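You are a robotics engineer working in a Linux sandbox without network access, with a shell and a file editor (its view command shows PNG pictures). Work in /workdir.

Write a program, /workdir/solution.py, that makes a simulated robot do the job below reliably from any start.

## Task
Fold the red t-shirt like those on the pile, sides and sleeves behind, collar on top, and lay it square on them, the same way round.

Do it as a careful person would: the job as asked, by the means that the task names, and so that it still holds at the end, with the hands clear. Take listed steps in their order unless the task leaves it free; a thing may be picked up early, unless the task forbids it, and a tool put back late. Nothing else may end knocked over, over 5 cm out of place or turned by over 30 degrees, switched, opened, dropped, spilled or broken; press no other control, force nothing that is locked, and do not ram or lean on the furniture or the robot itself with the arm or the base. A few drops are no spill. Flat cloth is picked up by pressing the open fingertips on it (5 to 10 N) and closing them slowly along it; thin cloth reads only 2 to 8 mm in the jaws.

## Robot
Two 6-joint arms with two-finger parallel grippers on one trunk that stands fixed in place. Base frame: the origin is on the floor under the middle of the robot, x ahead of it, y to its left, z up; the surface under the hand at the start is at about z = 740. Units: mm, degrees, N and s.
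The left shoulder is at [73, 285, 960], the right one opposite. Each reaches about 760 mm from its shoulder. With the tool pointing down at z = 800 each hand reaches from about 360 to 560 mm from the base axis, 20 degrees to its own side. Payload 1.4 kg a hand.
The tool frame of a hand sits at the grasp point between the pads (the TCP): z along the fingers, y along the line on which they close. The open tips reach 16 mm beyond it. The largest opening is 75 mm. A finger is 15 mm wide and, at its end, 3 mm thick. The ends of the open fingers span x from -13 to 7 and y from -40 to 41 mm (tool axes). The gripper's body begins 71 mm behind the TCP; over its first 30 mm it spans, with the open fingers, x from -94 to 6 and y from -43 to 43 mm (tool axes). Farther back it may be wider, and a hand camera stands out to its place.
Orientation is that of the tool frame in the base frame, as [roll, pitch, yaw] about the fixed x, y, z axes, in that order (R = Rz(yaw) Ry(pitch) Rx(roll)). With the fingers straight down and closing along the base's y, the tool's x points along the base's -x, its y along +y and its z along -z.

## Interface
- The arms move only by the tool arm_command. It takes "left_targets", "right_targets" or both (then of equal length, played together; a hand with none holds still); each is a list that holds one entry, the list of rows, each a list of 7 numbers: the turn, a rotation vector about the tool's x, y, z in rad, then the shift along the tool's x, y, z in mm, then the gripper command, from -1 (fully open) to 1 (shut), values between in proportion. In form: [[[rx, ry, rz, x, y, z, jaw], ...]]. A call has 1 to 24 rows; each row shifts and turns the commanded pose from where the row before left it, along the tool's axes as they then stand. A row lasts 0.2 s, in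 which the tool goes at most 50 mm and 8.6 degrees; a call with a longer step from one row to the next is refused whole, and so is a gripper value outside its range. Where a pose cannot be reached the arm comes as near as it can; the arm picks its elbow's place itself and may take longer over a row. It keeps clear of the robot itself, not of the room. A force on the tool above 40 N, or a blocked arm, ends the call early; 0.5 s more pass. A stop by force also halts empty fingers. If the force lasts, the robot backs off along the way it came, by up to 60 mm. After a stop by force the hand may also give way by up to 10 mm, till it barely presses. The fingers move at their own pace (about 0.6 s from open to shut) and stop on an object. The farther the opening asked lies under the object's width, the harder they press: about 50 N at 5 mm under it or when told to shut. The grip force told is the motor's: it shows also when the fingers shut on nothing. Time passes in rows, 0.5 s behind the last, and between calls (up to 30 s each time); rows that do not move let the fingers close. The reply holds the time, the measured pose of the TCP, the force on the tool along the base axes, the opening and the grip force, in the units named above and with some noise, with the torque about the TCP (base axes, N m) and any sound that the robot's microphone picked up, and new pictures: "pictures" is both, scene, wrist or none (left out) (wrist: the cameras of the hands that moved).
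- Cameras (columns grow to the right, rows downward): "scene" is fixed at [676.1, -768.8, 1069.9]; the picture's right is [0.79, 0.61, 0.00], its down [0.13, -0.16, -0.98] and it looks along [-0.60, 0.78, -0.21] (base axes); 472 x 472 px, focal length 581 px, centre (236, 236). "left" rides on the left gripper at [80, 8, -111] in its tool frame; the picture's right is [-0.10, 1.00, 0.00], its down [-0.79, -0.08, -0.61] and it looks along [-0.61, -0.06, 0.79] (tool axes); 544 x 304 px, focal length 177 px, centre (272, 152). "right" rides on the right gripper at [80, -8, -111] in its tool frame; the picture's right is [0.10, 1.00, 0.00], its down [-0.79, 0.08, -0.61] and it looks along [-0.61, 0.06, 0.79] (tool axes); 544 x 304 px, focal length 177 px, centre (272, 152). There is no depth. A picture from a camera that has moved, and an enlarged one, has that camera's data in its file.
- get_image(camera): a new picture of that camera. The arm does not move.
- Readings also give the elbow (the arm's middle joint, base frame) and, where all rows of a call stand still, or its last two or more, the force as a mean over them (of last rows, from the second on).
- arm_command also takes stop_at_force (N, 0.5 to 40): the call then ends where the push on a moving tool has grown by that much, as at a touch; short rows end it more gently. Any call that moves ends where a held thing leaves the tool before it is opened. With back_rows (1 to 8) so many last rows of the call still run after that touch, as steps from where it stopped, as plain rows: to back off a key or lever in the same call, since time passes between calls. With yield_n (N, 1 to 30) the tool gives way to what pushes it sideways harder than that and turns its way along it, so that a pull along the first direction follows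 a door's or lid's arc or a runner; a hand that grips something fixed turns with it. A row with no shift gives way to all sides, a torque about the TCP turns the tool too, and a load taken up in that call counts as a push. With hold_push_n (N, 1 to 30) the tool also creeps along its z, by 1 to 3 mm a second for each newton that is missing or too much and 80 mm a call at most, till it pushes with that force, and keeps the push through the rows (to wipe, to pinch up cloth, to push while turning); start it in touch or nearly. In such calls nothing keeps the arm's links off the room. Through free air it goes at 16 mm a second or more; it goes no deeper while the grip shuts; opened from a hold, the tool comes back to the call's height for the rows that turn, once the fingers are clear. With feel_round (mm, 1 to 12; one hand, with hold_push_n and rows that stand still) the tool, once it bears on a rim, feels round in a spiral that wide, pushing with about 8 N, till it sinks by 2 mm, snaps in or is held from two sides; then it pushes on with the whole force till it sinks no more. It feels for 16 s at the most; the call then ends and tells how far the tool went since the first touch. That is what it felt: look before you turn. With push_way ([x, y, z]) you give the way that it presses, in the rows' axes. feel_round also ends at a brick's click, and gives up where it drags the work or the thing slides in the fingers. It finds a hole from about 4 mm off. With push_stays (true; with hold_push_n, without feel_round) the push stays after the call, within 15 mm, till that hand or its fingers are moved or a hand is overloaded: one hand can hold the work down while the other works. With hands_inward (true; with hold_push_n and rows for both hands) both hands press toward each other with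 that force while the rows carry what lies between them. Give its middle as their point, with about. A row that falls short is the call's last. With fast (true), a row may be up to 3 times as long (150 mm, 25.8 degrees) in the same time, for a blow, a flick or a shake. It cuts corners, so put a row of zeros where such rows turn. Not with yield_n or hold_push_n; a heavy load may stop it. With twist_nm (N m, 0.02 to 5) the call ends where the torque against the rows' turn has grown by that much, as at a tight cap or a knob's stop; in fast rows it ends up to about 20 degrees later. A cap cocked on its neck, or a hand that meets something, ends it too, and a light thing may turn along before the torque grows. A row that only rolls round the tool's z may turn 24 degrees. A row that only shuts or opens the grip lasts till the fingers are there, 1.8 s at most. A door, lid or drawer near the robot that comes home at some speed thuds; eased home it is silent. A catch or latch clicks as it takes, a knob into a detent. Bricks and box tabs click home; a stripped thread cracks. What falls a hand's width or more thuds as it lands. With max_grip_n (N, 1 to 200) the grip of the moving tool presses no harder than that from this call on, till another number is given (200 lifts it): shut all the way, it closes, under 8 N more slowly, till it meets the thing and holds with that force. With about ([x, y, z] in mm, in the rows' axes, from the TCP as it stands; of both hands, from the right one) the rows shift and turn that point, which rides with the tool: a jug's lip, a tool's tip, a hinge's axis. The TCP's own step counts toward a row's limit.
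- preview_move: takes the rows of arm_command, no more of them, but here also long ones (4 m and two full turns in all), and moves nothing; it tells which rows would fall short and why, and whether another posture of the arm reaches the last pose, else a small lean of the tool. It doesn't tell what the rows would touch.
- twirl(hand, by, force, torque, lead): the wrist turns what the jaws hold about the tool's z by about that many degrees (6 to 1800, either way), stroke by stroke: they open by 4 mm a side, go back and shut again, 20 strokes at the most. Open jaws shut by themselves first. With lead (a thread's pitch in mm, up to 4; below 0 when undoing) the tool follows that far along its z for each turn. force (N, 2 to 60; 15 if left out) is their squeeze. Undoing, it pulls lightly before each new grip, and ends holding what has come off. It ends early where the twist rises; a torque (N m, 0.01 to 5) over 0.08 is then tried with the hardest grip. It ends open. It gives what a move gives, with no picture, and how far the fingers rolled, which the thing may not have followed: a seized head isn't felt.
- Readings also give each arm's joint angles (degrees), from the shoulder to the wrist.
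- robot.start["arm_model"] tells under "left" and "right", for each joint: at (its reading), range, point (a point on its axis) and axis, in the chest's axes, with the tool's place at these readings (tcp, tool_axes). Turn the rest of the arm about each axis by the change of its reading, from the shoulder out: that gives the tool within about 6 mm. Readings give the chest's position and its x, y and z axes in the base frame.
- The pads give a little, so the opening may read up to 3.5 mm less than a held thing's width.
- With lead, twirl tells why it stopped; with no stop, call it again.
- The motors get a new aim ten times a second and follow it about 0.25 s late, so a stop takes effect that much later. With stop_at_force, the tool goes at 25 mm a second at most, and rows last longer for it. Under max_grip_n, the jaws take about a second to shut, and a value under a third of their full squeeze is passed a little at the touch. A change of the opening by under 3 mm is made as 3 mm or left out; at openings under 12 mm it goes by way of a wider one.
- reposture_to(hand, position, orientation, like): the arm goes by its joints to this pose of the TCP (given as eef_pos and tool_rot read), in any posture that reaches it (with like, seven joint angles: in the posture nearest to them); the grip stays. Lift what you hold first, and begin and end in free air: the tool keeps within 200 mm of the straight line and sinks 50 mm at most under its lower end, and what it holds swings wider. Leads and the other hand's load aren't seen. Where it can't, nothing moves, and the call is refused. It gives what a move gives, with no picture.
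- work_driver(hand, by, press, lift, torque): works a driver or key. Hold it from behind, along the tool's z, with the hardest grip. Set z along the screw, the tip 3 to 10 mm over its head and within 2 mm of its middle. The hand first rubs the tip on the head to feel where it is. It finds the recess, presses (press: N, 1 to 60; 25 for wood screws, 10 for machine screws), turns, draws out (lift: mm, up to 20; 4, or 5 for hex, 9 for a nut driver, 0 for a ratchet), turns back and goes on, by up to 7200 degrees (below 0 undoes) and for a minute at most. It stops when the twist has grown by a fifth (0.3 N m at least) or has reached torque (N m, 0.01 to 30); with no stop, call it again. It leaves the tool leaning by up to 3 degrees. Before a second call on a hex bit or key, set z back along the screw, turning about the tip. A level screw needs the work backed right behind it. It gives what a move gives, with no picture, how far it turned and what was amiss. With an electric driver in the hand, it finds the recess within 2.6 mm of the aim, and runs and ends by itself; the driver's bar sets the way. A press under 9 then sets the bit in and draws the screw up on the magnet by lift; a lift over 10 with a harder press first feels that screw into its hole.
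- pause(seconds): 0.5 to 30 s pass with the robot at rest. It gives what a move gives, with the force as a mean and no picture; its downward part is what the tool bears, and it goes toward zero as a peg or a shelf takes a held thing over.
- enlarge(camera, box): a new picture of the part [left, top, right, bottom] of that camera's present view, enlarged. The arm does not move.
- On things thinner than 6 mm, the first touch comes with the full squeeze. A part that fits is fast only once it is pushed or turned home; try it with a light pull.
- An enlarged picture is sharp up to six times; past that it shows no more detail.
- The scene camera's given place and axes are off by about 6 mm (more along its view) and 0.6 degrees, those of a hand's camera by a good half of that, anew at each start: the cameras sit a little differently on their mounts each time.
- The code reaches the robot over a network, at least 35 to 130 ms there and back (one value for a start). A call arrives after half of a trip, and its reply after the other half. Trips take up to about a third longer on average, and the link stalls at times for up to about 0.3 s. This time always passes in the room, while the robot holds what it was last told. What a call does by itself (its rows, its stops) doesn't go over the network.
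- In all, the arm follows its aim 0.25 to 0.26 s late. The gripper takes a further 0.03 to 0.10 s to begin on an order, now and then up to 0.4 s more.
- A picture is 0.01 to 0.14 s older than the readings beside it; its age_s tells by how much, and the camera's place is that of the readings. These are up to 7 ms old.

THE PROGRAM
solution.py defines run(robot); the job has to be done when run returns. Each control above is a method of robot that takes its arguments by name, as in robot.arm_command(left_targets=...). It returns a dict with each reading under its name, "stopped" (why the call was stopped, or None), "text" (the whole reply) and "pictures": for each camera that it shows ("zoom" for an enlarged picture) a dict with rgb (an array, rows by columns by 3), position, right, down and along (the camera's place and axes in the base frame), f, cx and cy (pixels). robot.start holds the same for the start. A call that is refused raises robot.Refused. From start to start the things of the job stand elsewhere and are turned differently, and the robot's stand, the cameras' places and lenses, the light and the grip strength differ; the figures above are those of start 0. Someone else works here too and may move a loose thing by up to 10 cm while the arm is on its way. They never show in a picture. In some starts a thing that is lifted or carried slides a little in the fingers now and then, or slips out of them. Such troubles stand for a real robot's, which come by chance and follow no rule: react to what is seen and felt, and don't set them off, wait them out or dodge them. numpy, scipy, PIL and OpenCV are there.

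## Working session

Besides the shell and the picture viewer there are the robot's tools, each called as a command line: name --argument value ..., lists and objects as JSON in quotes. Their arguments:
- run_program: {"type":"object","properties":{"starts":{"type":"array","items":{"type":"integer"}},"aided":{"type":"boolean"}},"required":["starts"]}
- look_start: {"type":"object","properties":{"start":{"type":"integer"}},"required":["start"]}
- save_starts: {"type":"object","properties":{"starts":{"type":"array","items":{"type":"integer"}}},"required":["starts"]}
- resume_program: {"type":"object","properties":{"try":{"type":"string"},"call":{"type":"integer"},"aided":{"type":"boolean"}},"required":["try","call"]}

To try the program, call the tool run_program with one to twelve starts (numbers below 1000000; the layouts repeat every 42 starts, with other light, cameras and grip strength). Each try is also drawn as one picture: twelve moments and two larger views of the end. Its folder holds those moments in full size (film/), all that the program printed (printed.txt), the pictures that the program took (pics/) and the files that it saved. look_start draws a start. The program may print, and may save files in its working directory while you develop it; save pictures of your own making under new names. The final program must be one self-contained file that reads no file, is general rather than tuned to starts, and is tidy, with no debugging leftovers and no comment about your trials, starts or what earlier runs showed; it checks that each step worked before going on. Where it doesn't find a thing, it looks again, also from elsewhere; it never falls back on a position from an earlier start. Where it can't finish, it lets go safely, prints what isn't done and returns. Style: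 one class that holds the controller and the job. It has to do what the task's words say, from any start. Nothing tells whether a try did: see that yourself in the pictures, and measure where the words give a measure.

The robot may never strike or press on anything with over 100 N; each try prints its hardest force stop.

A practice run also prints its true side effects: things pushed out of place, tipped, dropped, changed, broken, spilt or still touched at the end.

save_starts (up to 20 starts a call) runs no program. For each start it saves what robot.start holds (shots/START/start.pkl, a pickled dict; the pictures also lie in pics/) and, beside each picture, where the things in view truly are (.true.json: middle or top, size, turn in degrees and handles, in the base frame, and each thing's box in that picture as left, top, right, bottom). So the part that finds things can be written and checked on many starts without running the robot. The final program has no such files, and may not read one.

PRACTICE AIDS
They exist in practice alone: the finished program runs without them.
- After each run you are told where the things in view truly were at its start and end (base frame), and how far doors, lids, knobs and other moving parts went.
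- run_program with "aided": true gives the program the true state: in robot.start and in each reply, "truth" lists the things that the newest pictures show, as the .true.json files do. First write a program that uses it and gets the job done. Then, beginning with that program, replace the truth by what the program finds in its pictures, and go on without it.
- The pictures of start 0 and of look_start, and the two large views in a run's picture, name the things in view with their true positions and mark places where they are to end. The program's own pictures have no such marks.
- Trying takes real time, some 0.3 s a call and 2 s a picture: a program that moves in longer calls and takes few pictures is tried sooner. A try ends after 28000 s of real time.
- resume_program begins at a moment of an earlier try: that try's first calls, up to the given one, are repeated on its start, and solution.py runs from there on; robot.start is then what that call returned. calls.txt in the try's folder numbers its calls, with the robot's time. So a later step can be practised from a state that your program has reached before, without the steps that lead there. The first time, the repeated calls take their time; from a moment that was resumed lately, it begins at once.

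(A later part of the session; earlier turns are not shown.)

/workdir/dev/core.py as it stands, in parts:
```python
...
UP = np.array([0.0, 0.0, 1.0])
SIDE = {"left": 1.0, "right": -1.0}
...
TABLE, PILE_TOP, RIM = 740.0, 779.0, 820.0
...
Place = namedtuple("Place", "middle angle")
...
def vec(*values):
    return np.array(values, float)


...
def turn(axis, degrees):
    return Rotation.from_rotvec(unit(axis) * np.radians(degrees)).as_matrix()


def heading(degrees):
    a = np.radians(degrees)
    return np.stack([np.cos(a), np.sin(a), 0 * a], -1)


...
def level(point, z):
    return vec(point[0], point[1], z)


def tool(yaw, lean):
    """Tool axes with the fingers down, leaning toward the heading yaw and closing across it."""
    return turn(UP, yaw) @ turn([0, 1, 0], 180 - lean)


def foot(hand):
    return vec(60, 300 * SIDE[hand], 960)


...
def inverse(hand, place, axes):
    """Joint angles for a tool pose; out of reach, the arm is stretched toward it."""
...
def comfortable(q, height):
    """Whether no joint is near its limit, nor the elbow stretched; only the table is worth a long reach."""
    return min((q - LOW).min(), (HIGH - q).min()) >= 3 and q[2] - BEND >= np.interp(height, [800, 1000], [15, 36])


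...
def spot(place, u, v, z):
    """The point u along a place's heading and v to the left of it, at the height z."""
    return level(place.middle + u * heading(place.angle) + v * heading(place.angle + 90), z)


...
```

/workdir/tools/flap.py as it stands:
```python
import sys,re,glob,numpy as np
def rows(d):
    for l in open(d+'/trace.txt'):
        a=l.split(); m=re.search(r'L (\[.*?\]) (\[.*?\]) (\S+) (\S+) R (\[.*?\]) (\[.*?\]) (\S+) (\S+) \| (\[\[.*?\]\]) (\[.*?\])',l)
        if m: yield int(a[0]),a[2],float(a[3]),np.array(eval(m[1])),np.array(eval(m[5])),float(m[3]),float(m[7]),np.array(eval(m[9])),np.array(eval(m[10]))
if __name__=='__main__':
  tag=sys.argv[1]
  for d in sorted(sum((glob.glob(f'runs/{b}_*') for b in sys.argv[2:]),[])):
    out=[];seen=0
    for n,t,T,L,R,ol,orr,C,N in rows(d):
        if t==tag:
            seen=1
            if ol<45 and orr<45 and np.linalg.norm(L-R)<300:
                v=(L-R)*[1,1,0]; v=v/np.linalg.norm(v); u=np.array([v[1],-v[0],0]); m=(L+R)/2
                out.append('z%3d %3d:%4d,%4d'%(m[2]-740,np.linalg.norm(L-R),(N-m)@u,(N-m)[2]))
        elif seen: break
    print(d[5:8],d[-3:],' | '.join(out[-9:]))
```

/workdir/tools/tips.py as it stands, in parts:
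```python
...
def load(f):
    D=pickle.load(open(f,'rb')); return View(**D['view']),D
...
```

```bash
cd /workdir; cat > tools/slv.py <<'E'
"""neck and sleeve tip through the side folds, in the flat shirt's frame"""
import sys,re,glob,ast,pickle; sys.path[:0]=['/workdir/dev']
from core import *
def rows(d):
    out=[]
    for l in open(d+'/trace.txt'):
        a,b=l.split('|'); w=a.split(); L=re.findall(r'\[[^\[\]]*\]',a); c=re.findall(r'\[[^\[\]]*\]',b)
        if len(c)<5: continue
        m=re.search(r'\] ([\d.-]+) ([\d.-]+) R .*\] ([\d.-]+) ([\d.-]+) $',a)
        out.append(dict(n=int(w[0]),call=w[1],tag=w[2],t=float(w[3]),L=np.array(eval(L[0]),float),R=np.array(eval(L[2]),float),fL=eval(L[1]),fR=eval(L[3]),oL=float(m[1]),oR=float(m[3]),c=np.array([eval(x) for x in c[:5]])))
    return out
if __name__=='__main__':
  for b in sys.argv[1:]:
    for d in sorted(glob.glob(f'runs/{b}_start*')):
        try: R=rows(d)
        except Exception as e: print(d,e); continue
        g=[i for i,r in enumerate(R) if r['tag']=='sleeve' and r['call']=='get']
        if len(g)<2: continue
        fs=sorted(glob.glob(d+'/*_sleeve.pkl')); P=pickle.load(open(fs[0],'rb')); N=Place(*P['N']); off=P['off']
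        loc=lambda p:((p-N.middle)@turn(UP,N.angle)).round().astype(int)
        i0=min(i for i,r in enumerate(R) if r['tag']=='sleeve'); n0=loc(R[i0]['c'][4]+off)
        s=d.split('start')[1]
        for side,i in zip((-1,1),g[:2]):
            k=2 if side<0 else 3; h=1 if side<0 else 0
            seq=[R[j] for j in (i-3,i,i+1,i+2,i+3)]
            print(b,s,'RL'[side>0],'neck v',[int(loc(r['c'][4]+off)[1]-n0[1]) for r in seq],'tip v',[int(loc(r['R'])[1]) for r in seq[:3]],'z',[int(r['R'][2]-740) for r in seq[1:4]],'slv v',[int(loc(r['c'][k]+off)[1]) for r in seq],'z',[int(r['c'][k][2]-740) for r in seq[1:]],'hem',[int(loc(r['c'][h]+off)[1]) for r in seq[1:]],'op',seq[0]['oR'])
E
python3 -W ignore tools/slv.py 022 023 024; grep -h "edge" runs/024_start*/log.txt | cut -c1-110 | head -60
```

```text
022 157 R neck v [-5, -3, -1, -1, -1] tip v [-196, -47, -13] z [27, 17, 17] slv v [-217, -71, -38, -39, 0] z [26, 19, 25, 42] hem [-171, -166, -166, -166] op 3.8
022 157 L neck v [11, 11, 10, 10, 10] tip v [192, 38, 24] z [30, 24, 24] slv v [212, 54, 41, 47, 31] z [16, 10, 12, 25] hem [76, 60, 62, 62] op 2.7
022 158 R neck v [-3, 0, 1, 1, 1] tip v [-193, -50, -11] z [24, 17, 18] slv v [-186, -45, -8, -8, 35] z [26, 19, 25, 20] hem [-37, -29, -29, -29] op 3.3
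022 158 L neck v [23, 22, 19, 19, 19] tip v [190, 44, 15] z [28, 26, 25] slv v [223, 72, 44, 49, 44] z [36, 37, 37, 39] hem [39, 39, 39, 39] op 2.2
022 159 R neck v [-8, -6, 0, 0, 0] tip v [-200, -44, -4] z [23, 18, 18] slv v [-210, -59, -21, -22, -9] z [17, 16, 19, 29] hem [-148, -102, -104, -104] op 3.0
022 159 L neck v [12, 12, 12, 12, 12] tip v [193, 41, 13] z [30, 26, 26] slv v [232, 78, 52, 57, 50] z [22, 25, 24, 26] hem [89, 65, 65, 65] op 2.6
022 161 R neck v [0, 1, 4, 4, 4] tip v [-180, -63, -36] z [25, 18, 18] slv v [-187, -71, -44, -51, 10] z [29, 22, 24, 44] hem [-106, -97, -101, -101] op 4.4
022 161 L neck v [9, 8, 8, 8, 8] tip v [193, 45, 16] z [31, 24, 24] slv v [214, 61, 34, 42, 15] z [18, 12, 9, 34] hem [95, 76, 76, 76] op 2.9
022 163 R neck v [-13, -9, -2, -2, -2] tip v [-194, -45, -26] z [25, 18, 18] slv v [-187, -40, -21, -27, 39] z [27, 21, 23, 22] hem [-90, -88, -88, -88] op 4.6
022 163 L neck v [12, 12, 11, 11, 11] tip v [194, 41, 17] z [30, 25, 25] slv v [226, 77, 57, 68, 48] z [16, 21, 20, 36] hem [170, 162, 162, 162] op 3.1
022 164 R neck v [-7, -5, 1, 1, 1] tip v [-192, -48, -16] z [27, 18, 18] slv v [-209, -66, -36, -47, -45] z [34, 24, 22, 20] hem [-47, -47, -47, -47] op 1.9
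022 164 L neck v [32, 30, 25, 24, 24] tip v [174, 62, 34] z [28, 25, 25] slv v [202, 97, 70, 71, 65] z [36, 37, 37, 33] hem [9, 9, 9, 9] op 2.6
022 165 R neck v [-4, -1, 9, 9, 9] tip v [-182, -59, -34] z [24, 18, 17] slv v [-186, -65, -42, -43, 6] z [31, 26, 25, 37] hem [-150, -150, -150, -150] op 7.0
022 165 L neck v [17, 20, 19, 19, 19] tip v [191, 44, 23] z [30, 25, 25] slv v [201, 57, 35, 48, 25] z [24, 19, 9, 35] hem [154, 145, 145, 145] op 7.6
022 166 R neck v [-7, -3, -3, -3, -3] tip v [-194, -44, 3] z [28, 17, 16] slv v [-189, -40, 7, 7, 35] z [33, 21, 30, 20] hem [-69, -68, -68, -68] op 2.4
022 166 L neck v [23, 22, 20, 20, 20] tip v [192, 45, 15] z [24, 26, 26] slv v [214, 66, 36, 49, 15] z [42, 44, 41, 39] hem [57, 56, 56, 56] op 2.4
022 167 R neck v [-3, -2, -2, -2, -2] tip v [-182, -54, -15] z [27, 16, 17] slv v [-175, -49, -10, -15, 34] z [31, 20, 26, 23] hem [-58, -58, -58, -58] op 6.2
022 167 L neck v [14, 12, 10, 10, 10] tip v [192, 42, 14] z [28, 27, 26] slv v [215, 60, 33, 48, 13] z [44, 42, 40, 27] hem [48, 48, 48, 48] op 2.1
022 168 R neck v [-12, -9, -1, -1, -1] tip v [-193, -47, -24] z [27, 19, 19] slv v [-206, -61, -38, -47, 48] z [37, 30, 32, 26] hem [-163, -160, -161, -161] op 4.6
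022 168 L neck v [10, 11, 8, 8, 8] tip v [188, 48, 25] z [26, 25, 25] slv v [194, 55, 32, 38, -25] z [17, 16, 16, 33] hem [159, 152, 152, 152] op 4.4
023 169 R neck v [-7, -3, -3, -3, -3] tip v [-178, -55, -19] z [27, 18, 18] slv v [-173, -53, -17, -23, -1] z [22, 14, 10, 18] hem [-155, -132, -133, -133] op 6.8
023 169 L neck v [0, 2, -2, -2, -2] tip v [189, 35, 9] z [29, 25, 24] slv v [215, 64, 39, 45, -17] z [29, 28, 27, 47] hem [90, 60, 60, 60] op 3.4
023 170 R neck v [-3, -2, 0, 0, 4] tip v [-181, -56, -24] z [27, 17, 16] slv v [-182, -58, -28, -26, 21] z [34, 24, 24, 20] hem [-145, -87, -89, -89] op 6.3
023 170 L neck v [22, 22, 21, 21, 21] tip v [194, 38, 15] z [30, 25, 25] slv v [231, 73, 56, 60, 19] z [11, 19, 14, 45] hem [169, 165, 165, 165] op 3.1
023 171 R neck v [-4, -4, 7, 6, 6] tip v [-187, -44, -1] z [26, 18, 17] slv v [-181, -42, 3, -13, 26] z [21, 13, 14, 13] hem [-127, -105, -107, -108] op 3.5
023 171 L neck v [15, 15, 14, 14, 10] tip v [195, 33, 5] z [32, 24, 24] slv v [218, 57, 30, 40, -21] z [43, 36, 37, 54] hem [77, 72, 73, 73] op 3.5
023 172 R neck v [-12, -9, -2, -2, -2] tip v [-176, -61, -29] z [26, 17, 17] slv v [-191, -80, -48, -45, -2] z [32, 26, 26, 35] hem [-109, -101, -106, -107] op 3.7
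023 172 L neck v [14, 14, 14, 14, 14] tip v [194, 41, 17] z [31, 26, 26] slv v [229, 78, 58, 58, 52] z [16, 15, 13, 15] hem [163, 148, 148, 148] op 3.2
023 173 R neck v [-17, -15, -9, -8, -8] tip v [-196, -38, 5] z [25, 18, 18] slv v [-212, -64, -21, -29, -26] z [13, 16, 14, 14] hem [-101, -92, -93, -93] op 3.0
023 173 L neck v [-7, -7, -8, -8, -8] tip v [171, 58, 18] z [27, 26, 26] slv v [175, 64, 23, 30, 16] z [26, 25, 16, 20] hem [160, 86, 94, 94] op 3.3
023 174 R neck v [-6, -5, 1, 1, 1] tip v [-197, -45, -10] z [24, 19, 19] slv v [-190, -41, -5, -9, 16] z [18, 13, 11, 19] hem [-113, -109, -110, -110] op 7.0
023 174 L neck v [17, 17, 15, 15, -9] tip v [194, 39, 20] z [31, 23, 23] slv v [200, 46, 26, 40, -18] z [27, 19, 18, 35] hem [155, 148, 148, 146] op 6.8
023 175 R neck v [-3, -1, -1, -1, -1] tip v [-190, -42, 2] z [26, 17, 17] slv v [-200, -61, -17, -30, 34] z [26, 20, 20, 29] hem [-103, -90, -90, -90] op 3.3
023 175 L neck v [20, 20, 18, 18, 18] tip v [193, 32, 5] z [30, 25, 25] slv v [212, 57, 31, 40, -3] z [25, 24, 26, 42] hem [160, 134, 136, 136] op 4.0
023 176 R neck v [-7, -4, -3, -2, -2] tip v [-195, -49, -3] z [25, 18, 18] slv v [-201, -55, -11, -18, 14] z [28, 21, 22, 28] hem [-147, -76, -76, -76] op 4.0
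023 176 L neck v [4, 8, 7, 7, 6] tip v [186, 45, 19] z [26, 26, 26] slv v [211, 76, 50, 59, -5] z [28, 28, 26, 102] hem [149, 146, 148, 143] op 3.8
023 177 R neck v [-4, -2, 13, 13, 16] tip v [-195, -38, 2] z [23, 18, 17] slv v [-197, -41, -3, -11, 28] z [14, 11, 11, 24] hem [-160, -156, -156, -156] op 4.2
023 177 L neck v [27, 27, 23, 23, 22] tip v [197, 32, 7] z [32, 26, 26] slv v [214, 51, 30, 37, -51] z [19, 17, 18, 31] hem [126, 123, 127, 127] op 4.8
023 178 R neck v [-10, -8, -2, -2, -1] tip v [-193, -45, -25] z [25, 19, 19] slv v [-194, -47, -28, -38, 13] z [32, 27, 31, 34] hem [-153, -155, -156, -157] op 4.2
023 178 L neck v [14, 14, 13, 13, -4] tip v [196, 41, 0] z [30, 25, 25] slv v [230, 80, 43, 46, 13] z [16, 19, 14, 23] hem [154, 113, 114, 110] op 2.9
023 179 R neck v [-9, -5, 2, 2, 2] tip v [-195, -40, -17] z [25, 18, 18] slv v [-204, -53, -28, -31, 18] z [16, 9, 13, 35] hem [-153, -114, -116, -116] op 3.5
023 179 L neck v [11, 11, 9, 9, -13] tip v [171, 52, 28] z [29, 25, 25] slv v [184, 70, 47, 55, 35] z [30, 28, 23, 22] hem [172, 169, 169, 168] op 4.0
023 180 R neck v [-5, -1, 1, 1, 1] tip v [-190, -40, -24] z [25, 20, 20] slv v [-209, -60, -44, -48, 31] z [31, 25, 31, 22] hem [-113, -95, -97, -96] op 6.7
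023 180 L neck v [17, 17, 17, 17, 17] tip v [192, 31, 23] z [30, 26, 26] slv v [197, 37, 29, 36, -7] z [34, 30, 30, 25] hem [177, 173, 174, 172] op 5.1
024 182 R neck v [-8, -7, -3, -3, 23] tip v [-190, -41, -2] z [25, 18, 18] slv v [-188, -40, -2, -7, 34] z [26, 19, 15, 21] hem [-169, -161, -161, -159] op 4.7
024 182 L neck v [23, 22, 21, 21, 21] tip v [193, 32, 8] z [32, 25, 25] slv v [220, 64, 34, 48, 5] z [35, 40, 41, 49] hem [154, 118, 120, 120] op 3.1
024 183 R neck v [-10, -7, -1, -1, -1] tip v [-189, -53, -5] z [23, 19, 19] slv v [-188, -53, -7, -11, 4] z [11, 9, 9, 22] hem [-124, -116, -116, -116] op 5.4
024 183 L neck v [11, 12, 10, 10, 10] tip v [196, 33, 7] z [30, 25, 24] slv v [216, 51, 28, 41, -5] z [17, 17, 17, 41] hem [151, 58, 60, 58] op 3.2
024 184 R neck v [-3, 0, 5, 6, 16] tip v [-187, -47, -8] z [26, 17, 17] slv v [-183, -45, -6, -12, 61] z [30, 20, 32, 43] hem [-98, -87, -91, -88] op 6.8
024 184 L neck v [22, 24, 15, 15, 15] tip v [177, 52, 17] z [24, 27, 27] slv v [196, 71, 34, 47, 14] z [26, 29, 21, 37] hem [165, 160, 160, 160] op 3.8
024 189 R neck v [-3, -1, 4, 4, 4] tip v [-190, -43, -10] z [27, 17, 16] slv v [-203, -58, -23, -30, 7] z [21, 18, 19, 25] hem [-169, -155, -157, -157] op 3.2
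024 189 L neck v [8, 8, 7, 7, 7] tip v [192, 33, 3] z [27, 26, 25] slv v [211, 54, 24, 30, -41] z [34, 32, 38, 40] hem [76, 66, 66, 66] op 3.6
024 190 R neck v [0, 2, 25, 26, 55] tip v [-185, -47, -8] z [26, 19, 19] slv v [-180, -43, -4, -15, 48] z [34, 28, 28, 40] hem [-169, -169, -170, -166] op 3.8
024 190 L neck v [55, 53, 32, 33, -13] tip v [196, 33, -15] z [32, 25, 25] slv v [233, 67, 20, 27, -23] z [27, 22, 26, 39] hem [77, 66, 67, 72] op 3.4
024 198 R neck v [-9, -10, 15, 15, 32] tip v [-196, -34, 4] z [19, 18, 18] slv v [-211, -50, -14, -23, 16] z [12, 12, 14, 26] hem [-73, -78, -79, -80] op 3.4
024 198 L neck v [37, 36, 30, 30, 27] tip v [188, 38, 9] z [30, 26, 26] slv v [210, 63, 36, 45, -61] z [27, 23, 25, 24] hem [82, 54, 57, 54] op 4.1
024 215 R neck v [-9, -9, 7, 8, 62] tip v [-200, -37, 2] z [26, 16, 16] slv v [-197, -38, 1, -8, 40] z [17, 9, 10, 17] hem [-145, -150, -151, -146] op 3.4
024 215 L neck v [62, 62, 60, 61, 61] tip v [197, 35, -4] z [34, 24, 23] slv v [219, 65, 27, 39, 9] z [27, 23, 27, 36] hem [167, 141, 145, 145] op 3.4
024 218 R neck v [-1, 1, 11, 11, 12] tip v [-193, -42, -7] z [25, 19, 19] slv v [-201, -56, -22, -27, 23] z [20, 15, 18, 31] hem [-163, -154, -154, -154] op 6.5
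024 218 L neck v [19, 22, 21, 21, 21] tip v [186, 38, 16] z [27, 26, 26] slv v [193, 48, 27, 34, -51] z [22, 22, 23, 32] hem [157, 150, 152, 152] op 3.7
024 219 R neck v [-4, -4, 0, 0, 26] tip v [-195, -37, -7] z [23, 17, 17] slv v [-204, -47, -21, -26, 20] z [13, 10, 11, 17] hem [-91, -86, -89, -89] op 3.8
024 219 L neck v [28, 29, 26, 26, 26] tip v [193, 35, -23] z [31, 25, 26] slv v [200, 45, -11, 6, -33] z [30, 25, 24, 24] hem [76, 72, 73, 72] op 2.9
024 221 R neck v [-7, -5, -3, -3, -3] tip v [-198, -39, 0] z [29, 16, 17] slv v [-211, -50, -16, -21, 16] z [15, 8, 8, 19] hem [-156, -151, -150, -150] op 4.2
024 221 L neck v [8, 9, 8, 8, 8] tip v [175, 50, 26] z [29, 26, 26] slv v [205, 82, 58, 61, -40] z [37, 36, 38, 21] hem [159, 146, 146, 146] op 4.6
341 sleeve edge 111.0 [111, -41, 25]
354 sleeve edge 106.0 [111, 33, 32]
364 strip edges [ 76  77  78  76  76  79 115 131] [ 89  92  92  92  96 101 104 116]
387 strip edges [80 80 79 76 73 68  0  0] [ 94  91  91  95 102 110   0   0]
327 sleeve edge 114.0 [113, -53, 23]
340 sleeve edge 107.0 [104, 33, 30]
351 strip edges [ 80  82  85  84  85  98 112 123] [ 85  85  84  85  89  94  98 101]
368 strip edges [81 84 84 81 78 75  0  0] [ 83  79  85  93 103 122 148 172]
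336 sleeve edge 110.0 [107, -47, 26]
359 sleeve edge 109.0 [92, 52, 24]
369 strip edges [ 78  75  74  76  82  92 109 122] [ 87  85  81  78  80  86  97 133]
392 strip edges [85 79 82 80 77 69  0  0] [103  99  99 102 107 122   0   0]
326 sleeve edge 107.0 [123, -42, 27]
339 sleeve edge 109.0 [109, 33, 27]
348 strip edges [ 99 100  99 100 100 101 121 163] [87 87 84 82 87 88 88 91]
369 strip edges [ 90  89  95  93  91  85  77 101] [ 91  93  92  92  96 105 118  41]
351 sleeve edge 110.0 [77, -47, 26]
363 sleeve edge 118.0 [97, 33, 32]
379 strip edges [ 93  97 103 106 108 131 153 165] [ 58  55  60  69  79  89  96 101]
408 strip edges [106 110 113 116 122 132 143 155] [72 65 69 74 78 86 99  0]
339 sleeve edge 111.0 [100, -33, 19]
358 sleeve edge 108.0 [108, 38, 30]
368 strip edges [86 86 83 79 74 73 78 83] [ 66  71  74  78  85  98 109 122]
389 strip edges [91 92 93 92 88 89 89 90] [ 80  78  79  84  91 100  65   0]
359 sleeve edge 111.0 [100, -37, 26]
373 sleeve edge 111.0 [107, 35, 34]
383 strip edges [ 74  82  91  98 106 152 190 175] [61 56 51 47 46 41 37 60]
408 strip edges [100  94  85  73  61  54   0   0] [ 62  68  81  94 111 135   0   0]
306 sleeve edge 107.0 [117, -42, 25]
325 sleeve edge 105.0 [105, 38, 27]
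335 strip edges [ 95  95  94  97 100 103 122 152] [ 76  75  76  77  77  79  86 120]
356 strip edges [91 90 88 82 77 63 51  0] [ 78  81  86  95 105 129   0   0]
366 sleeve edge 106.0 [110, -36, 23]
380 sleeve edge 121.0 [120, 35, 31]
390 strip edges [85 82 74 74 72 71 74 75] [ 60  62  63  67  77  97 120 139]
415 strip edges [100  96  93  93  93   0   0   0] [88 89 83 86 89 97  0  0]
342 sleeve edge 110.0 [104, -39, 29]
356 sleeve edge 104.0 [120, 50, 29]
366 strip edges [ 87  87  87  85  84  93 130 140] [ 89  90  89  89  92  95  96 127]
385 strip edges [89 91 89 86 83 78  0  0] [ 80  82  86  91  97 105   0   0]
```

```bash
cd /workdir; cat tools/hang.py; for b in 022 023 024; do python3 -W ignore tools/hang.py $b | cut -c1-260; done; cat dev/exp23.py | cut -c1-420 | head -60; nproc
```

```text
import sys,re,glob,pickle,numpy as np
sys.path[:0]=['/workdir/dev','/workdir/tools']
from ch import *
from flap import rows
for d in sorted(sum((glob.glob(f'runs/{b}_*') for b in sys.argv[1:]),[])):
    fs=sorted(glob.glob(d+'/*_end.pkl'))
    if not fs: continue
    D=load(fs[0]); P=Place(*D['pile']); off=D['off']; R=turn(UP,P.angle); out=[]; last=None
    for n,t,T,L,Rr,ol,orr,C,N in rows(d):
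        if t in('lower','upper'):
            h=((L+Rr)/2-P.middle)@R; c=((C+off-P.middle)@R).round().astype(int)
            if h[2]>380 and last!='hang' and last is not None and last[0]>380: out.append('\n     HANG %s %s sl %s %s'%(c[0,:3],c[1,:3],c[2,:2],c[3,:2])); last='hang'; continue
            if h[0]<-130 and h[2]>170: out.append('-> %s %s'%(c[0],c[1]))
            if last!='hang' or h[2]<380: last=(h[2],)
    print(d[5:8],d[-3:],open(d+'/log.txt').readline()[6:40].strip(),*out)
022 157 (1, 0, 70, 90, (68, 8, 60), 42, 90 -> [117  55  14] [106 -77  12] -> [117  55  14] [106 -77  12] -> [117  55  14] [106 -77  12] -> [135  39 -11] [132 -55   8] -> [135  39 -11] [132 -55   8] -> [135  39 -10] [132 -55   8]
022 158 (1, 78, 110, 90, (68, 8, 60), 42, -> [141  38 -21] [151 -48   5] -> [141  38 -21] [151 -48   5] -> [141  38 -21] [151 -48   5] -> [139  32 -13] [144 -54   9] -> [139  32 -13] [144 -53   9] -> [139  32 -13] [144 -53   9]
022 159 (2, 0, 90, 75, (68, 8, 60), 42, 90 -> [125  54  14] [ 110 -114  -16] -> [125  54  14] [ 110 -114  -16] -> [125  54  14] [ 110 -114  -16] -> [117  47  14] [ 114 -109   -7] -> [117  47  14] [ 114 -108   -7] -> [117  47  14] [ 114 -108   -7]
022 163 (1, 0, 110, 90, (68, 8, 60), 42, 1 -> [125  59  18] [ 113 -131  -38] -> [125  59  17] [ 113 -131  -38] -> [125  59  17] [ 113 -131  -38] -> [121  51  16] [ 100 -124  -38] -> [121  51  16] [  99 -123  -38] -> [121  51  16] [  99 -123  -38]
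022 164 (1, 72, 70, 90, (70, 6, 52), 50, 1 -> [128  92  13] [ 92 -91 -37] -> [128  92  13] [ 92 -91 -37] -> [128  92  13] [ 92 -91 -37] -> [128 106 -12] [ 102 -110  -37] -> [128 105 -14] [ 102 -110  -37] -> [128 106 -13] [ 102 -110  -37]
022 165 (2, 0, 90, 90, (70, 6, 52), 50, 85 -> [97  1 14] [116 -76 -30] -> [97  1 14] [116 -76 -30] -> [97  1 14] [116 -76 -30] 
     HANG [137  -4  44] [129 -79  -3] sl [164  10] [143  91] -> [108 -15  17] [133 -72 -28] -> [108 -15  17] [133 -72 -28] -> [108 -15  17] [133 -72 -28]
022 166 (1, 78, 90, 105, (68, 8, 60), 42, -> [131  84 -15] [127 -90 -32] -> [131  84 -14] [127 -90 -32] -> [131  84 -14] [127 -90 -32] -> [132  82 -25] [ 133 -112  -31] -> [132  82 -25] [ 133 -112  -31] -> [132  82 -25] [ 133 -112  -31]
022 167 (2, 78, 70, 75, (68, 8, 60), 42, 1 -> [102   4  20] [127 -62  13] -> [102   4  20] [127 -62  13] -> [102   4  20] [127 -62  13] -> [118  -6  16] [136 -68 -22] -> [118  -6  16] [136 -68 -22] -> [118  -6  16] [136 -68 -22]
022 168 (1, 0, 110, 75, (68, 8, 60), 42, 9 -> [115  94 -37] [137 -79 -10] -> [115  94 -37] [137 -79 -10] -> [115  95 -37] [136 -79 -10] -> [103  85   8] [122 -76   7] -> [103  85   8] [122 -76   6] -> [103  85   8] [122 -76   6]
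023 169 (93, 2, 'C15 S0 D45 C15', 40) 
     HANG [ 89 130  53] [ 90 -50  30] sl [ 72 -33] [56  6] -> [ 50 128 -37] [ 54 -88  17] -> [ 50 128 -37] [ 54 -88  17] 
     HANG [ 95 109  48] [ 73 -73  27] sl [ 51 -36] [26 -7] -> [ 74 100 -26] [  42 -115    1] -> [ 74 100 -26] [  41 -116    2] 
     HANG [119 117  46] [123 -78  29] sl [ 94 -34] [66 -5] -> [ 43 118 -37] [  47 -130  -37] -> [ 43 118 -37] [  47 -130  -37] 
     HANG [  7 116  31] [ 32 -28  38] sl [ 31 -15] [35 43] -> [-13 105 -35] [  2 -77  19] -> [-13 105 -35] [  2 -77  19]
023 170 (96, -6, 'S0 D45 C15 S0', 20) 
     HANG [57  3 35] [ 63 -43  39] sl [67  0] [33 82] -> [52 10 10] [ 49 -69  28] -> [52 10 10] [ 49 -69  28] 
     HANG [ 85 -11  28] [112 -53  34] sl [ 84 -18] [107  32] -> [59 -7 14] [ 53 -76  27] -> [59 -7 14] [ 53 -76  27] 
     HANG [ 52 -12  29] [ 70 -61  37] sl [ 49 -21] [77  5] -> [58 -5 20] [ 53 -69  27] -> [58 -5 20] [ 53 -69  27] 
     HANG [-8 75 20] [ 19 -59  45] sl [ 10 -21] [20 70] -> [-19  90   4] [ -7 -70  33] -> [-19  90   4] [ -7 -70  33]
023 171 (93, -6, 'D45 C15 S0 D45', 40) 
     HANG [86 14 48] [ 89 -39  31] sl [71  3] [117 -12] -> [60 23 16] [ 63 -56  19] -> [60 23 16] [ 63 -56  19] 
     HANG [40  8 43] [ 53 -44  28] sl [ 47 -11] [ 76 -13] -> [48 15 14] [ 49 -52  16] -> [48 15 14] [ 49 -52  16] 
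     HANG [20  3 43] [ 37 -44  27] sl [ 25 -13] [53 -9] -> [43 20  7] [ 41 -46  16] -> [43 20  8] [ 41 -46  16] 
     HANG [ 60 101  12] [ 56 -57  21] sl [53 -7] [ 63 106] -> [ -6 103 -37] [ 13 -62  14] -> [ -6 103 -37] [ 13 -62  14]
023 172 (96, 2, 'C15 D45 S0 C15', 55) 
     HANG [89 82 43] [ 80 -53  39] sl [ 76 -45] [ 70 -14] -> [ 53 111 -37] [ 40 -97  12] -> [ 53 111 -37] [ 40 -97  12] 
     HANG [108  76  38] [112 -71  40] sl [107 -15] [89 -8] -> [87 87  4] [  61 -120  -22] -> [87 87  4] [  61 -122  -24] 
     HANG [57 76 34] [ 67 -74  40] sl [ 51 -10] [26 -7] -> [65 70  9] [  38 -113  -25] -> [65 70  9] [  37 -112  -34] 
     HANG [27 85 55] [   5 -100   41] sl [ 63 -33] [39 60] -> [-89 123 -37] [-20 -92   1] -> [-89 123 -37] [-20 -92   1]
023 173 (93, 2, 'S0 C15 D45 S0', 40) 
     HANG [66 41 65] [ 62 -34  41] sl [ 66 -53] [ 9 90] -> [31 95 22] [ 58 -88   8] -> [31 96 22] [ 58 -88   8] 
     HANG [67 32 60] [ 83 -60  38] sl [ 69 -39] [26 81] -> [ 34 101  13] [ 55 -79  11] -> [ 34 101  13] [ 55 -79  11] 
     HANG [110  20  63] [118 -60  37] sl [ 96 -30] [57 79] -> [ 26 138 -37] [ 65 -80  17] -> [ 26 138 -37] [ 65 -80  17] 
     HANG [-16 152  82] [-26 -88  42] sl [  33 -100] [47 33] -> [-90 145 -37] [-63 -99  -3] -> [-90 145 -37] [-63 -99  -3]
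023 174 (96, -6, 'D45 S0 C15 D45', 20) 
     HANG [103  96  43] [113 -93  34] sl [93 -7] [108 -34] -> [ 38 147 -37] [  66 -113  -36] -> [ 38 147 -37] [  66 -112  -36] 
     HANG [59 96 35] [  64 -114   29] sl [18 -8] [ 48 -27] -> [  8 132 -37] [  33 -101  -35] -> [  8 132 -37] [  33 -101  -35] 
     HANG [65 96 37] [  80 -104   29] sl [36 -3] [ 63 -25] -> [  9 141 -37] [  44 -105  -37] -> [  9 141 -37] [  44 -105  -37] 
     HANG [-18  94  29] [ 70 -99  31] sl [51  6] [67 52] -> [-18  92  -7] [-25 -93 -37] -> [-18  92  -7] [-25 -93 -37]
023 175 (93, -6, 'C15 T15 S0 C15', 40) 
     HANG [76 75 39] [ 52 -23  44] sl [49  3] [ 77 -13] -> [63 83  4] [ 49 -37  15] -> [63 83  4] [ 49 -37  15] 
     HANG [80 43 37] [ 61 -38  46] sl [48 -8] [ 70 -19] -> [65 61  4] [ 41 -52  19] -> [65 61  4] [ 41 -52  19] 
     HANG [60 57 32] [ 38 -33  39] sl [ 28 -10] [ 44 -17] -> [62 67  5] [ 40 -61  16] -> [62 67  5] [ 40 -61  16] 
     HANG [-29  67  16] [ 22 -87  41] sl [ 52 -53] [31 53] -> [-30  79   4] [  2 -95   3] -> [-30  79   4] [  2 -95   3]
023 177 (93, 2, 'D45 T15 C15 D45', 20) 
     HANG [136  68  49] [129 -39  33] sl [85 18] [ 94 -27] -> [75 51  6] [ 73 -18  22] -> [75 51  6] [ 73 -18  22] 
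     HANG [46  5 37] [ 83 -32  31] sl [48 16] [ 59 -27] -> [56 17 16] [ 64 -23  16] -> [56 17 16] [ 64 -23  16] 
     HANG [51 12 38] [ 76 -35  26] sl [57 20] [ 61 -10] -> [53 14 14] [ 60 -27  15] -> [53 14 14] [ 60 -27  15] 
     HANG [33 68  8] [  55 -110   29] sl [59 14] [ 70 108] -> [24 95  2] [   4 -120  -31] -> [24 95  2] [   4 -120  -31]
023 178 (96, -6, 'C15 S0 T15 C15', 40) 
     HANG [69 12 49] [ 88 -43  26] sl [ 75 -24] [93  9] -> [55 50 16] [ 66 -69  23] -> [55 49 16] [ 66 -70  23] 
     HANG [45 18 44] [ 70 -48  23] sl [ 47 -34] [ 65 -11] -> [57 31  6] [ 71 -58  12] -> [57 31  6] [ 71 -58  12] 
     HANG [67 14 43] [ 96 -55  30] sl [ 60 -30] [76 -4] -> [68 48 25] [ 79 -52  17] -> [68 48 25] [ 79 -52  17] 
     HANG [ 45 -78 234] [ 16 -50 392] sl [  4 -24] [22 25] -> [-97 -63  14] [-149  -50  185] -> [-97 -63  14] [-149  -49  185]
023 179 (93, -6, 'S0 C15 T15 S0', 55) 
     HANG [96 88 93] [ 59 -61  32] sl [71 13] [38 60] -> [63 87  6] [ 55 -66  12] -> [63 87  6] [ 55 -66  12] 
     HANG [75 55 81] [ 70 -66  29] sl [80 -8] [72 51] -> [29 64 12] [ 60 -82   5] -> [29 64 12] [ 60 -82   5] 
     HANG [70 48 80] [ 90 -70  34] sl [68 -2] [65 52] -> [20 64 20] [ 63 -78   5] -> [20 64 20] [ 63 -78   5] 
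     HANG [-33 141  80] [  1 -88  44] sl [12 -8] [55 97] -> [-53 132 -38] [ -7 -83   5] -> [-53 132 -38] [ -7 -83   5]
023 180 (93, -6, 'C15 D45 T15 C15', 40) 
     HANG [78 36 33] [ 75 -51  39] sl [49 24] [74 -6] -> [60 80 19] [  33 -106   -1] -> [60 80 19] [  33 -106   -2] 
     HANG [94 37 26] [115 -63  41] sl [70 21] [79 -6] -> [68 65 22] [ 59 -83  22] -> [68 65 22] [ 59 -83  23] 
     HANG [68 30 30] [ 87 -58  39] sl [40 18] [55  1] -> [54 53 22] [ 46 -73  21] -> [54 53 22] [ 46 -73  21] 
     HANG [ 7 72  6] [ 16 -81  49] sl [20 19] [ 31 107] -> [ 5 68  6] [ -4 -75  14] -> [ 5 68  6] [ -4 -75  14]
024 182 zPbaW 
     HANG [ 70 138  66] [ 82 -24  37] sl [55 23] [92 19] -> [ -5 129 -37] [ 47 -45  14]
024 183 cPba 
     HANG [88 45 63] [ 86 -14  32] sl [ 55 -26] [66 29] -> [54 48 13] [ 55 -65  19]
024 184 zWbc 
     HANG [74 99 60] [ 62 -23  28] sl [ 91 -72] [59  8] -> [66 66 25] [ 66 -28  26]
024 189 zPab 
     HANG [74 -6 50] [ 69 -52  39] sl [ 82 -15] [63 51] -> [64 16 12] [ 56 -98  14]
024 190 aWbc 
     HANG [58 -3 53] [ 126 -104   88] sl [ 59 -14] [76 36] -> [52 15 19] [ 29 -95  -1]
024 198 cWab 
     HANG [82 67 56] [ 81 -39  49] sl [68  5] [87  6] -> [64 42  8] [ 57 -50  15]
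024 215 zWcbP 
     HANG [99 73 62] [101 -63  37] sl [65 11] [ 87 -43] -> [ 39 101   9] [  50 -107   -4]
024 218 zWac 
     HANG [99 63 41] [86 -9 35] sl [59 13] [ 74 -47] -> [67 74 14] [ 62 -19  20]
024 219 aPcbW 
     HANG [ 55 -17  46] [101 -58  37] sl [53 16] [86 66] -> [57 -1 22] [ 52 -98  13]
024 221 zPca 
     HANG [ 85 119  53] [ 74 -42  46] sl [51 28] [86 -4] -> [ 27 110 -37] [ 53 -47  24]
import sys; sys.path.insert(0,'/workdir/dev')
from lab import *
#      half rise order                      regrip stroke
PLAN={169:(93,2,'C15 S0 D45 C15',40),170:(96,-6,'S0 D45 C15 S0',20),171:(93,-6,'D45 C15 S0 D45',40),
      172:(96,2,'C15 D45 S0 C15',55),173:(93,2,'S0 C15 D45 S0',40),174:(96,-6,'D45 S0 C15 D45',20),
      175:(93,-6,'C15 T15 S0 C15',40),176:(96,2,'S0 T15 C15 S0',55),177:(93,2,'D45 T15 C15 D45',20),
      178:(96,-6,'C15 S0 T15 C15',40),179:(93,-6,'S0 C15 T15 S0',55),180:(93,-6,'C15 D45 T15 C15',40)}
class Exp(Lab):
    def job(s):
        s.plan=PLAN[s.no]; s.say(s.plan); half,s.sleeve_rise,order,stroke=s.plan; core.STRIP_HALF=float(half); order=order.split()
        s.pile=s.find_pile(s.calibrate()+vec(50,0,0)); s.rest('left'); home=s.find_basket(BASKET_ZONE); basket=s.move_basket(home,ASIDE)
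        s.take_from_basket(basket); s.catch_low_tip(); neck,patch=s.flatten(s.spread())
        for side in (-1,1): s.fold_side(neck,side,*(sleeve_spot(patch,neck,side) or (105,175)))
        neck=s.draw_near(s.find_strip(neck,420)); s.lift_strip(neck); P=s.pile
        for i,o in enumerate(order[:3]):
            if i: s.carry(P,(10,130),(0,300))
            s.land(o)
        s.release(); s.inspect(); s.tag='again'; s.N=P
        s.take_top(Place(level(P.middle,PILE_TOP+6),P.angle),GRIP_ACROSS,44.,96.,1.); s.carry(P,(40,130),(10,300)); s.land(order[3]); s.release(stroke); s.pat(); s.inspect()
    def land(s,o):
        P=s.pile; g=dict(s.grips); s.tag='lower'
        if o[0]=='T': s.grips={h:(v,turn(UP,-22*SIDE[h])@a) for h,(v,a) in g.items()}
        s.lay_lower_half(int(o[1:]),o[0].replace('T','C')); s.grips=g; s.say(o); s.note()
        if not s.dry: s.snap('right')
        s.lay_upper_half(); s.note(); T=s.things.get('shirt')
        if not s.dry: s.say(o,'box',s.local(P,np.array(T['corners'])+s.off),T['top_z']); s.snap('right'); s.scene(area(P.middle,150,150,790))
    def call(s,name,**a):
        r=super().call(name,**a)
        if name=='pause' and s.tag=='lower' and not s.dry: s.snap('right'); s.say('hanging'); s.note()
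        return r
    def find_strip(s,near,length):
        patch,_=s.survey(near,(-30,length),(-130,150)); neck,m=core.fit_edge(patch,top_edge(66,66),near); r,l=side_edges(patch,neck,[40,60,80]); mid=(l-r)/2
        return Place(spot(neck,0,mid.mean(),TABLE),neck.angle)
    def flatten(s,neck):
        patch,up=s.survey(neck,(-30,220),(-220,220)); neck,m=core.fit_edge(patch,top_edge(110,238),neck); goal=s.place_for_shirt(264,20,268)
        if m>1.1: raise Setback('shoulders')
        for i in range(2):
            s.shake_out(neck,goal); patch,_=s.survey(goal,(-30,420),(-230,230)); neck,m=core.fit_edge(patch,body_outline(),goal); k=core.fit_edge(patch,top_edge(66,66),neck,15,6)[1]; s.say('collar %.2f'%k)
            if m<1.5 and k<.55 or i: return neck,patch
run=quiet(Exp)
2
```

```bash
cd /workdir; python3 -W ignore tools/ch.py 5 0.95 runs/024_start*/*_end.pkl; grep -h " box" runs/024_start*/log.txt
```

```text
447 end box [[-123, -88, 16], [106, -73, 16], [99, 74, 26], [-125, 141, -17]] 822.0 [3, 4, -8]
416 end box [[-118, -70, 25], [105, -67, 8], [115, 73, 8], [-108, 106, 20]] 820.0 [1, 4, -8]
449 end box [[-108, 69, 23], [-90, -81, 18], [114, -57, 13], [104, 128, -23]] 828.0 [-2, 3, -8]
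422 end box [[-95, 96, 12], [-110, -110, 14], [44, -117, 5], [107, 84, 17]] 818.0 [2, -1, -8]
460 end box [[-93, 98, 24], [-105, -98, 1], [106, -89, 13], [125, 93, 18]] 828.0 [1, 3, -8]
438 end box [[-114, 59, 19], [-115, -93, 12], [113, -73, 20], [114, 79, 12]] 823.0 [0, 3, -8]
472 end box [[-112, 109, 17], [-113, -91, 17], [115, -66, 13], [124, 56, 37]] 827.0 [0, 2, -8]
403 end box [[-105, -84, 17], [117, -74, 19], [122, 81, 10], [-103, 89, 21]] 822.0 [4, 0, -8]
469 end box [[-118, -96, 16], [99, -90, 12], [112, 86, 21], [-100, 92, 11]] 819.0 [-2, 2, -8]
428 end box [[-107, 76, 23], [-111, -107, 13], [111, -71, 20], [104, 80, 24]] 829.0 [3, 2, -8]
```

View /workdir/view/m.jpg

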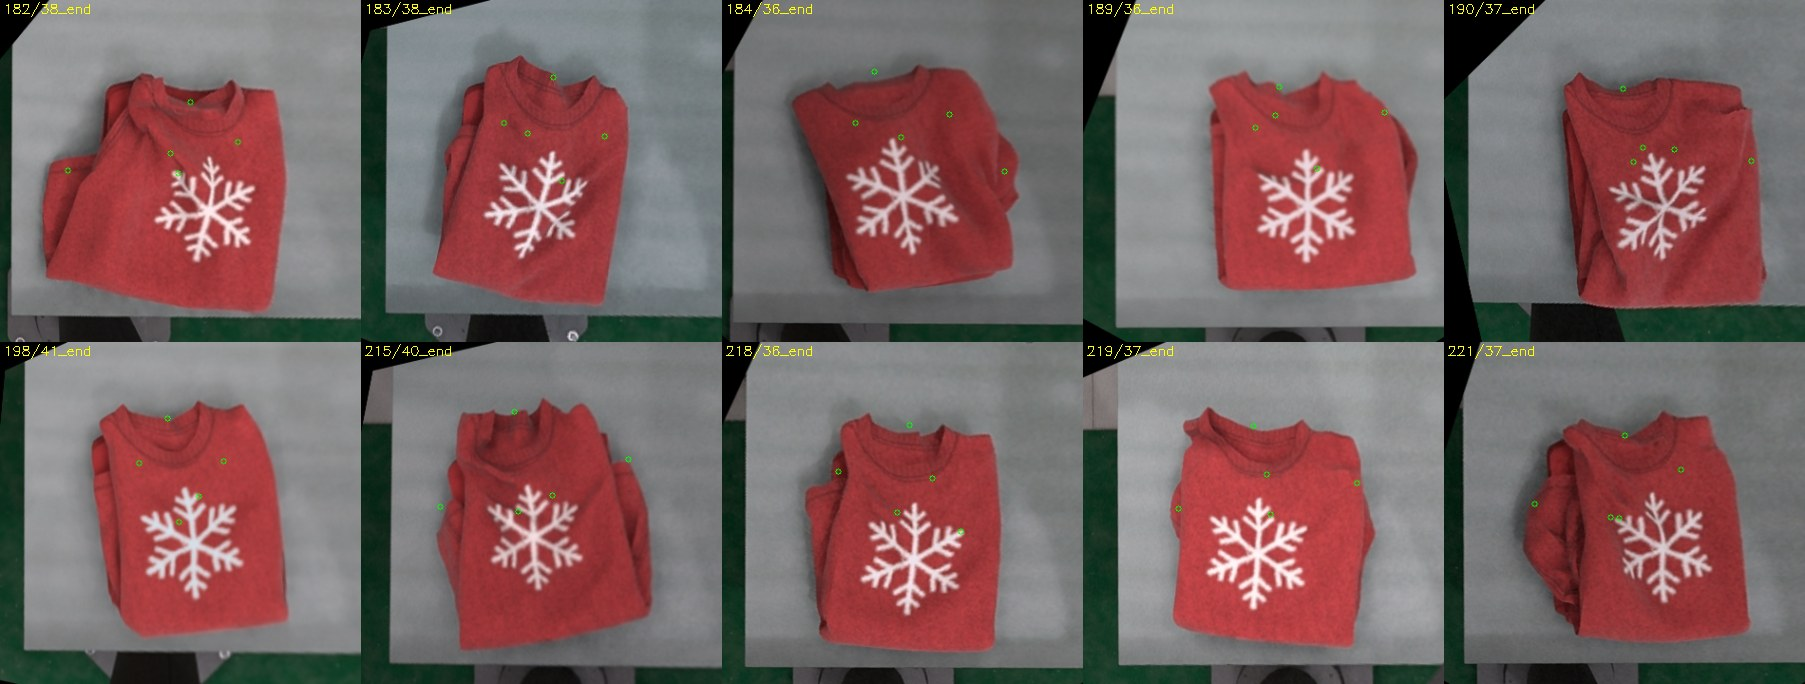

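```bash
cd /workdir; cat dev/dry.py | cut -c1-260; cat > /tmp/r.py <<'E'
import sys; sys.path.insert(0,'/workdir/dev')
from core import *
for off in (0,15,25,35,45):
    out=[]
    for r in (560,580,600,615,630,645,660):
        tip=level(foot('left')+r*heading(-69),TABLE+12); res=None
        for lean in range(20,50):
            axes=tool(-69-off,lean); q=inverse('left',tip-22*UP-12*axes[:,2],axes)
            if comfortable(q,TABLE): res=(lean,int(q[4]),int(q[5])); break
        out.append(res)
    print(off,out)
for pa in (-12,0,12):
  for py in (-70,11):
    P=Place(vec(355,py,779),pa)
    print(pa,py,[[ (inverse(h,spot(P,u,SIDE[h]*66,779+z)-16*a[:,2],a)[[3,4,5]]).round().astype(int).tolist() for h,l in (('left',36),('right',-14)) for a in [tool(pa-90-SIDE[h]*47,l)]] for u,z in ((25,399),(-148,192),(40,30))])
E
python3 /tmp/r.py; grep -h "pinch L" runs/024_start*/log.txt | grep lift | cut -c1-140;  grep -h "pinch R" runs/024_start*/log.txt | grep lift | cut -c1-140
```

```text
"""kinematic dry run of solution.Exp: checks rows, reach and clearances"""
import sys,os,json,pickle; sys.path[:0]=['/workdir/dev','/workdir']
import solution,core
from core import *
def spheres(p,R):
    L=[(0,0,0,10),(0,0,-35,25),(-15,20,-86,24),(-15,-20,-86,24),(-72,20,-86,24),(-72,-20,-86,24),(80,0,-111,22),(-44,0,-140,40)]
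    L=np.array(L,float); return p+L[:,:3]@R.T,L[:,3]
def slack(q): return min((q-LOW).min(),(HIGH-q).min(),q[2]-BEND-12)
class Fake:
    class Refused(Exception): pass
    def __init__(s,n):
        s.start=pickle.load(open(f'/workdir/shots/{n%42}/start.pkl','rb')); T={}
        for c in ['left','right']:
            for t in json.load(open(f'/workdir/shots/{n%42}/pics/000_{c}.true.json'))['things']: T[(t['name'],tuple(t['centre']))]=t
        s.start['truth']=list(T.values()); s.st=dict(s.start); s.job=None
    def P(s,h): return np.array(s.st[h+'_eef_pos'],float),Rotation.from_euler('xyz',s.st[h+'_tool_rot'],degrees=True).as_matrix()
    def arm_command(s,left_targets=None,right_targets=None,**kw):
        T={h:t[0] for h,t in(('left',left_targets),('right',right_targets)) if t}; n=len(next(iter(T.values()))); assert n<=24 and all(len(t)==n for t in T.values())
        P={h:s.P(h) for h in SIDE}; bad={}
        def flag(k,v):
            if v<0: bad[k]=min(bad.get(k,0),round(v))
        pile=s.job.things['pile']
        for i in range(n):
            for h,t in T.items():
                r=np.array(t[i]); assert np.linalg.norm(r[3:6])<=50 and np.degrees(np.linalg.norm(r[:3]))<=8.6 and abs(r[6])<=1,r
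                p,R=P[h]; P[h]=p,R=(p+R@r[3:6],R@Rotation.from_rotvec(r[:3]).as_matrix()); flag(h+' limit',slack(inverse(h,p,R))+.5)
                c,rad=spheres(p,R); flag(h+' table',min((c[:,2]-rad-740)[c[:,0]>180],default=1)); flag(h+' body',min((c[:,0]-rad-95)[(abs(c[:,1])<400)&(c[:,2]<960)&(c[:,2]>760)],default=1))
                d=(c-pile['centre'])@turn(UP,pile['yaw']); flag(h+' pile',(np.linalg.norm(np.maximum(np.c_[abs(d[:,:2])-[95,115],c[:,2]-782],0),axis=1)-rad).min())
            (a,ra),(b,rb)=spheres(*P['left']),spheres(*P['right']); flag('hands',(np.linalg.norm(a[:,None]-b,axis=2)-ra[:,None]-rb).min()-8)
        if bad: print('FAKE',s.job.tag,bad)
        for h,t in T.items():
            p,R=P[h]
            if kw.get("hold_push_n"): p=p-12*UP
            s.st[h+'_eef_pos']=p.round(1).tolist(); s.st[h+'_tool_rot']=Rotation.from_matrix(R).as_euler('xyz',degrees=True).round(3).tolist(); s.st[h+'_opening']=max(4,(1-t[-1][6])*37.5)
        s.st['time']+=0.2*n+0.6; return dict(s.st,stopped=None)
    def pause(s,seconds): s.st['time']+=seconds; return dict(s.st,stopped=None)
0 [(20, 90, 0), (21, 90, 0), (26, 90, 0), (29, 90, 0), (33, 90, 0), (37, 90, 0), (40, 90, 0)]
15 [(20, 84, -14), (22, 84, -14), (26, 83, -14), (30, 81, -14), (34, 80, -13), (38, 79, -13), (42, 78, -12)]
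25 [(20, 81, -24), (22, 80, -24), (28, 77, -24), (31, 76, -23), (35, 74, -23), (40, 72, -22), (44, 70, -21)]
35 [(20, 78, -34), (24, 75, -34), (30, 72, -34), (34, 69, -33), (38, 67, -32), (43, 63, -31), (48, 60, -30)]
45 [(20, 75, -44), (26, 71, -44), (33, 65, -44), (38, 61, -43), (44, 57, -42), None, None]
-12 -70 [[[137, 58, -119], [134, 77, 68]], [[86, 55, -105], [75, 76, 89]], [[91, 58, -120], [51, 77, 67]]]
-12 11 [[[144, 60, -129], [129, 76, 80]], [[91, 58, -119], [70, 76, 103]], [[84, 61, -129], [51, 76, 79]]]
0 -70 [[[132, 55, -105], [133, 78, 58]], [[72, 54, -84], [79, 77, 69]], [[72, 55, -107], [58, 78, 57]]]
0 11 [[[140, 57, -116], [129, 77, 68]], [[79, 54, -97], [75, 76, 84]], [[71, 57, -117], [60, 77, 67]]]
12 -70 [[[125, 54, -90], [133, 80, 47]], [[60, 57, -63], [82, 79, 51]], [[55, 54, -92], [65, 80, 47]]]
12 11 [[[135, 55, -102], [129, 78, 57]], [[66, 55, -74], [79, 77, 66]], [[58, 55, -104], [70, 78, 57]]]
```

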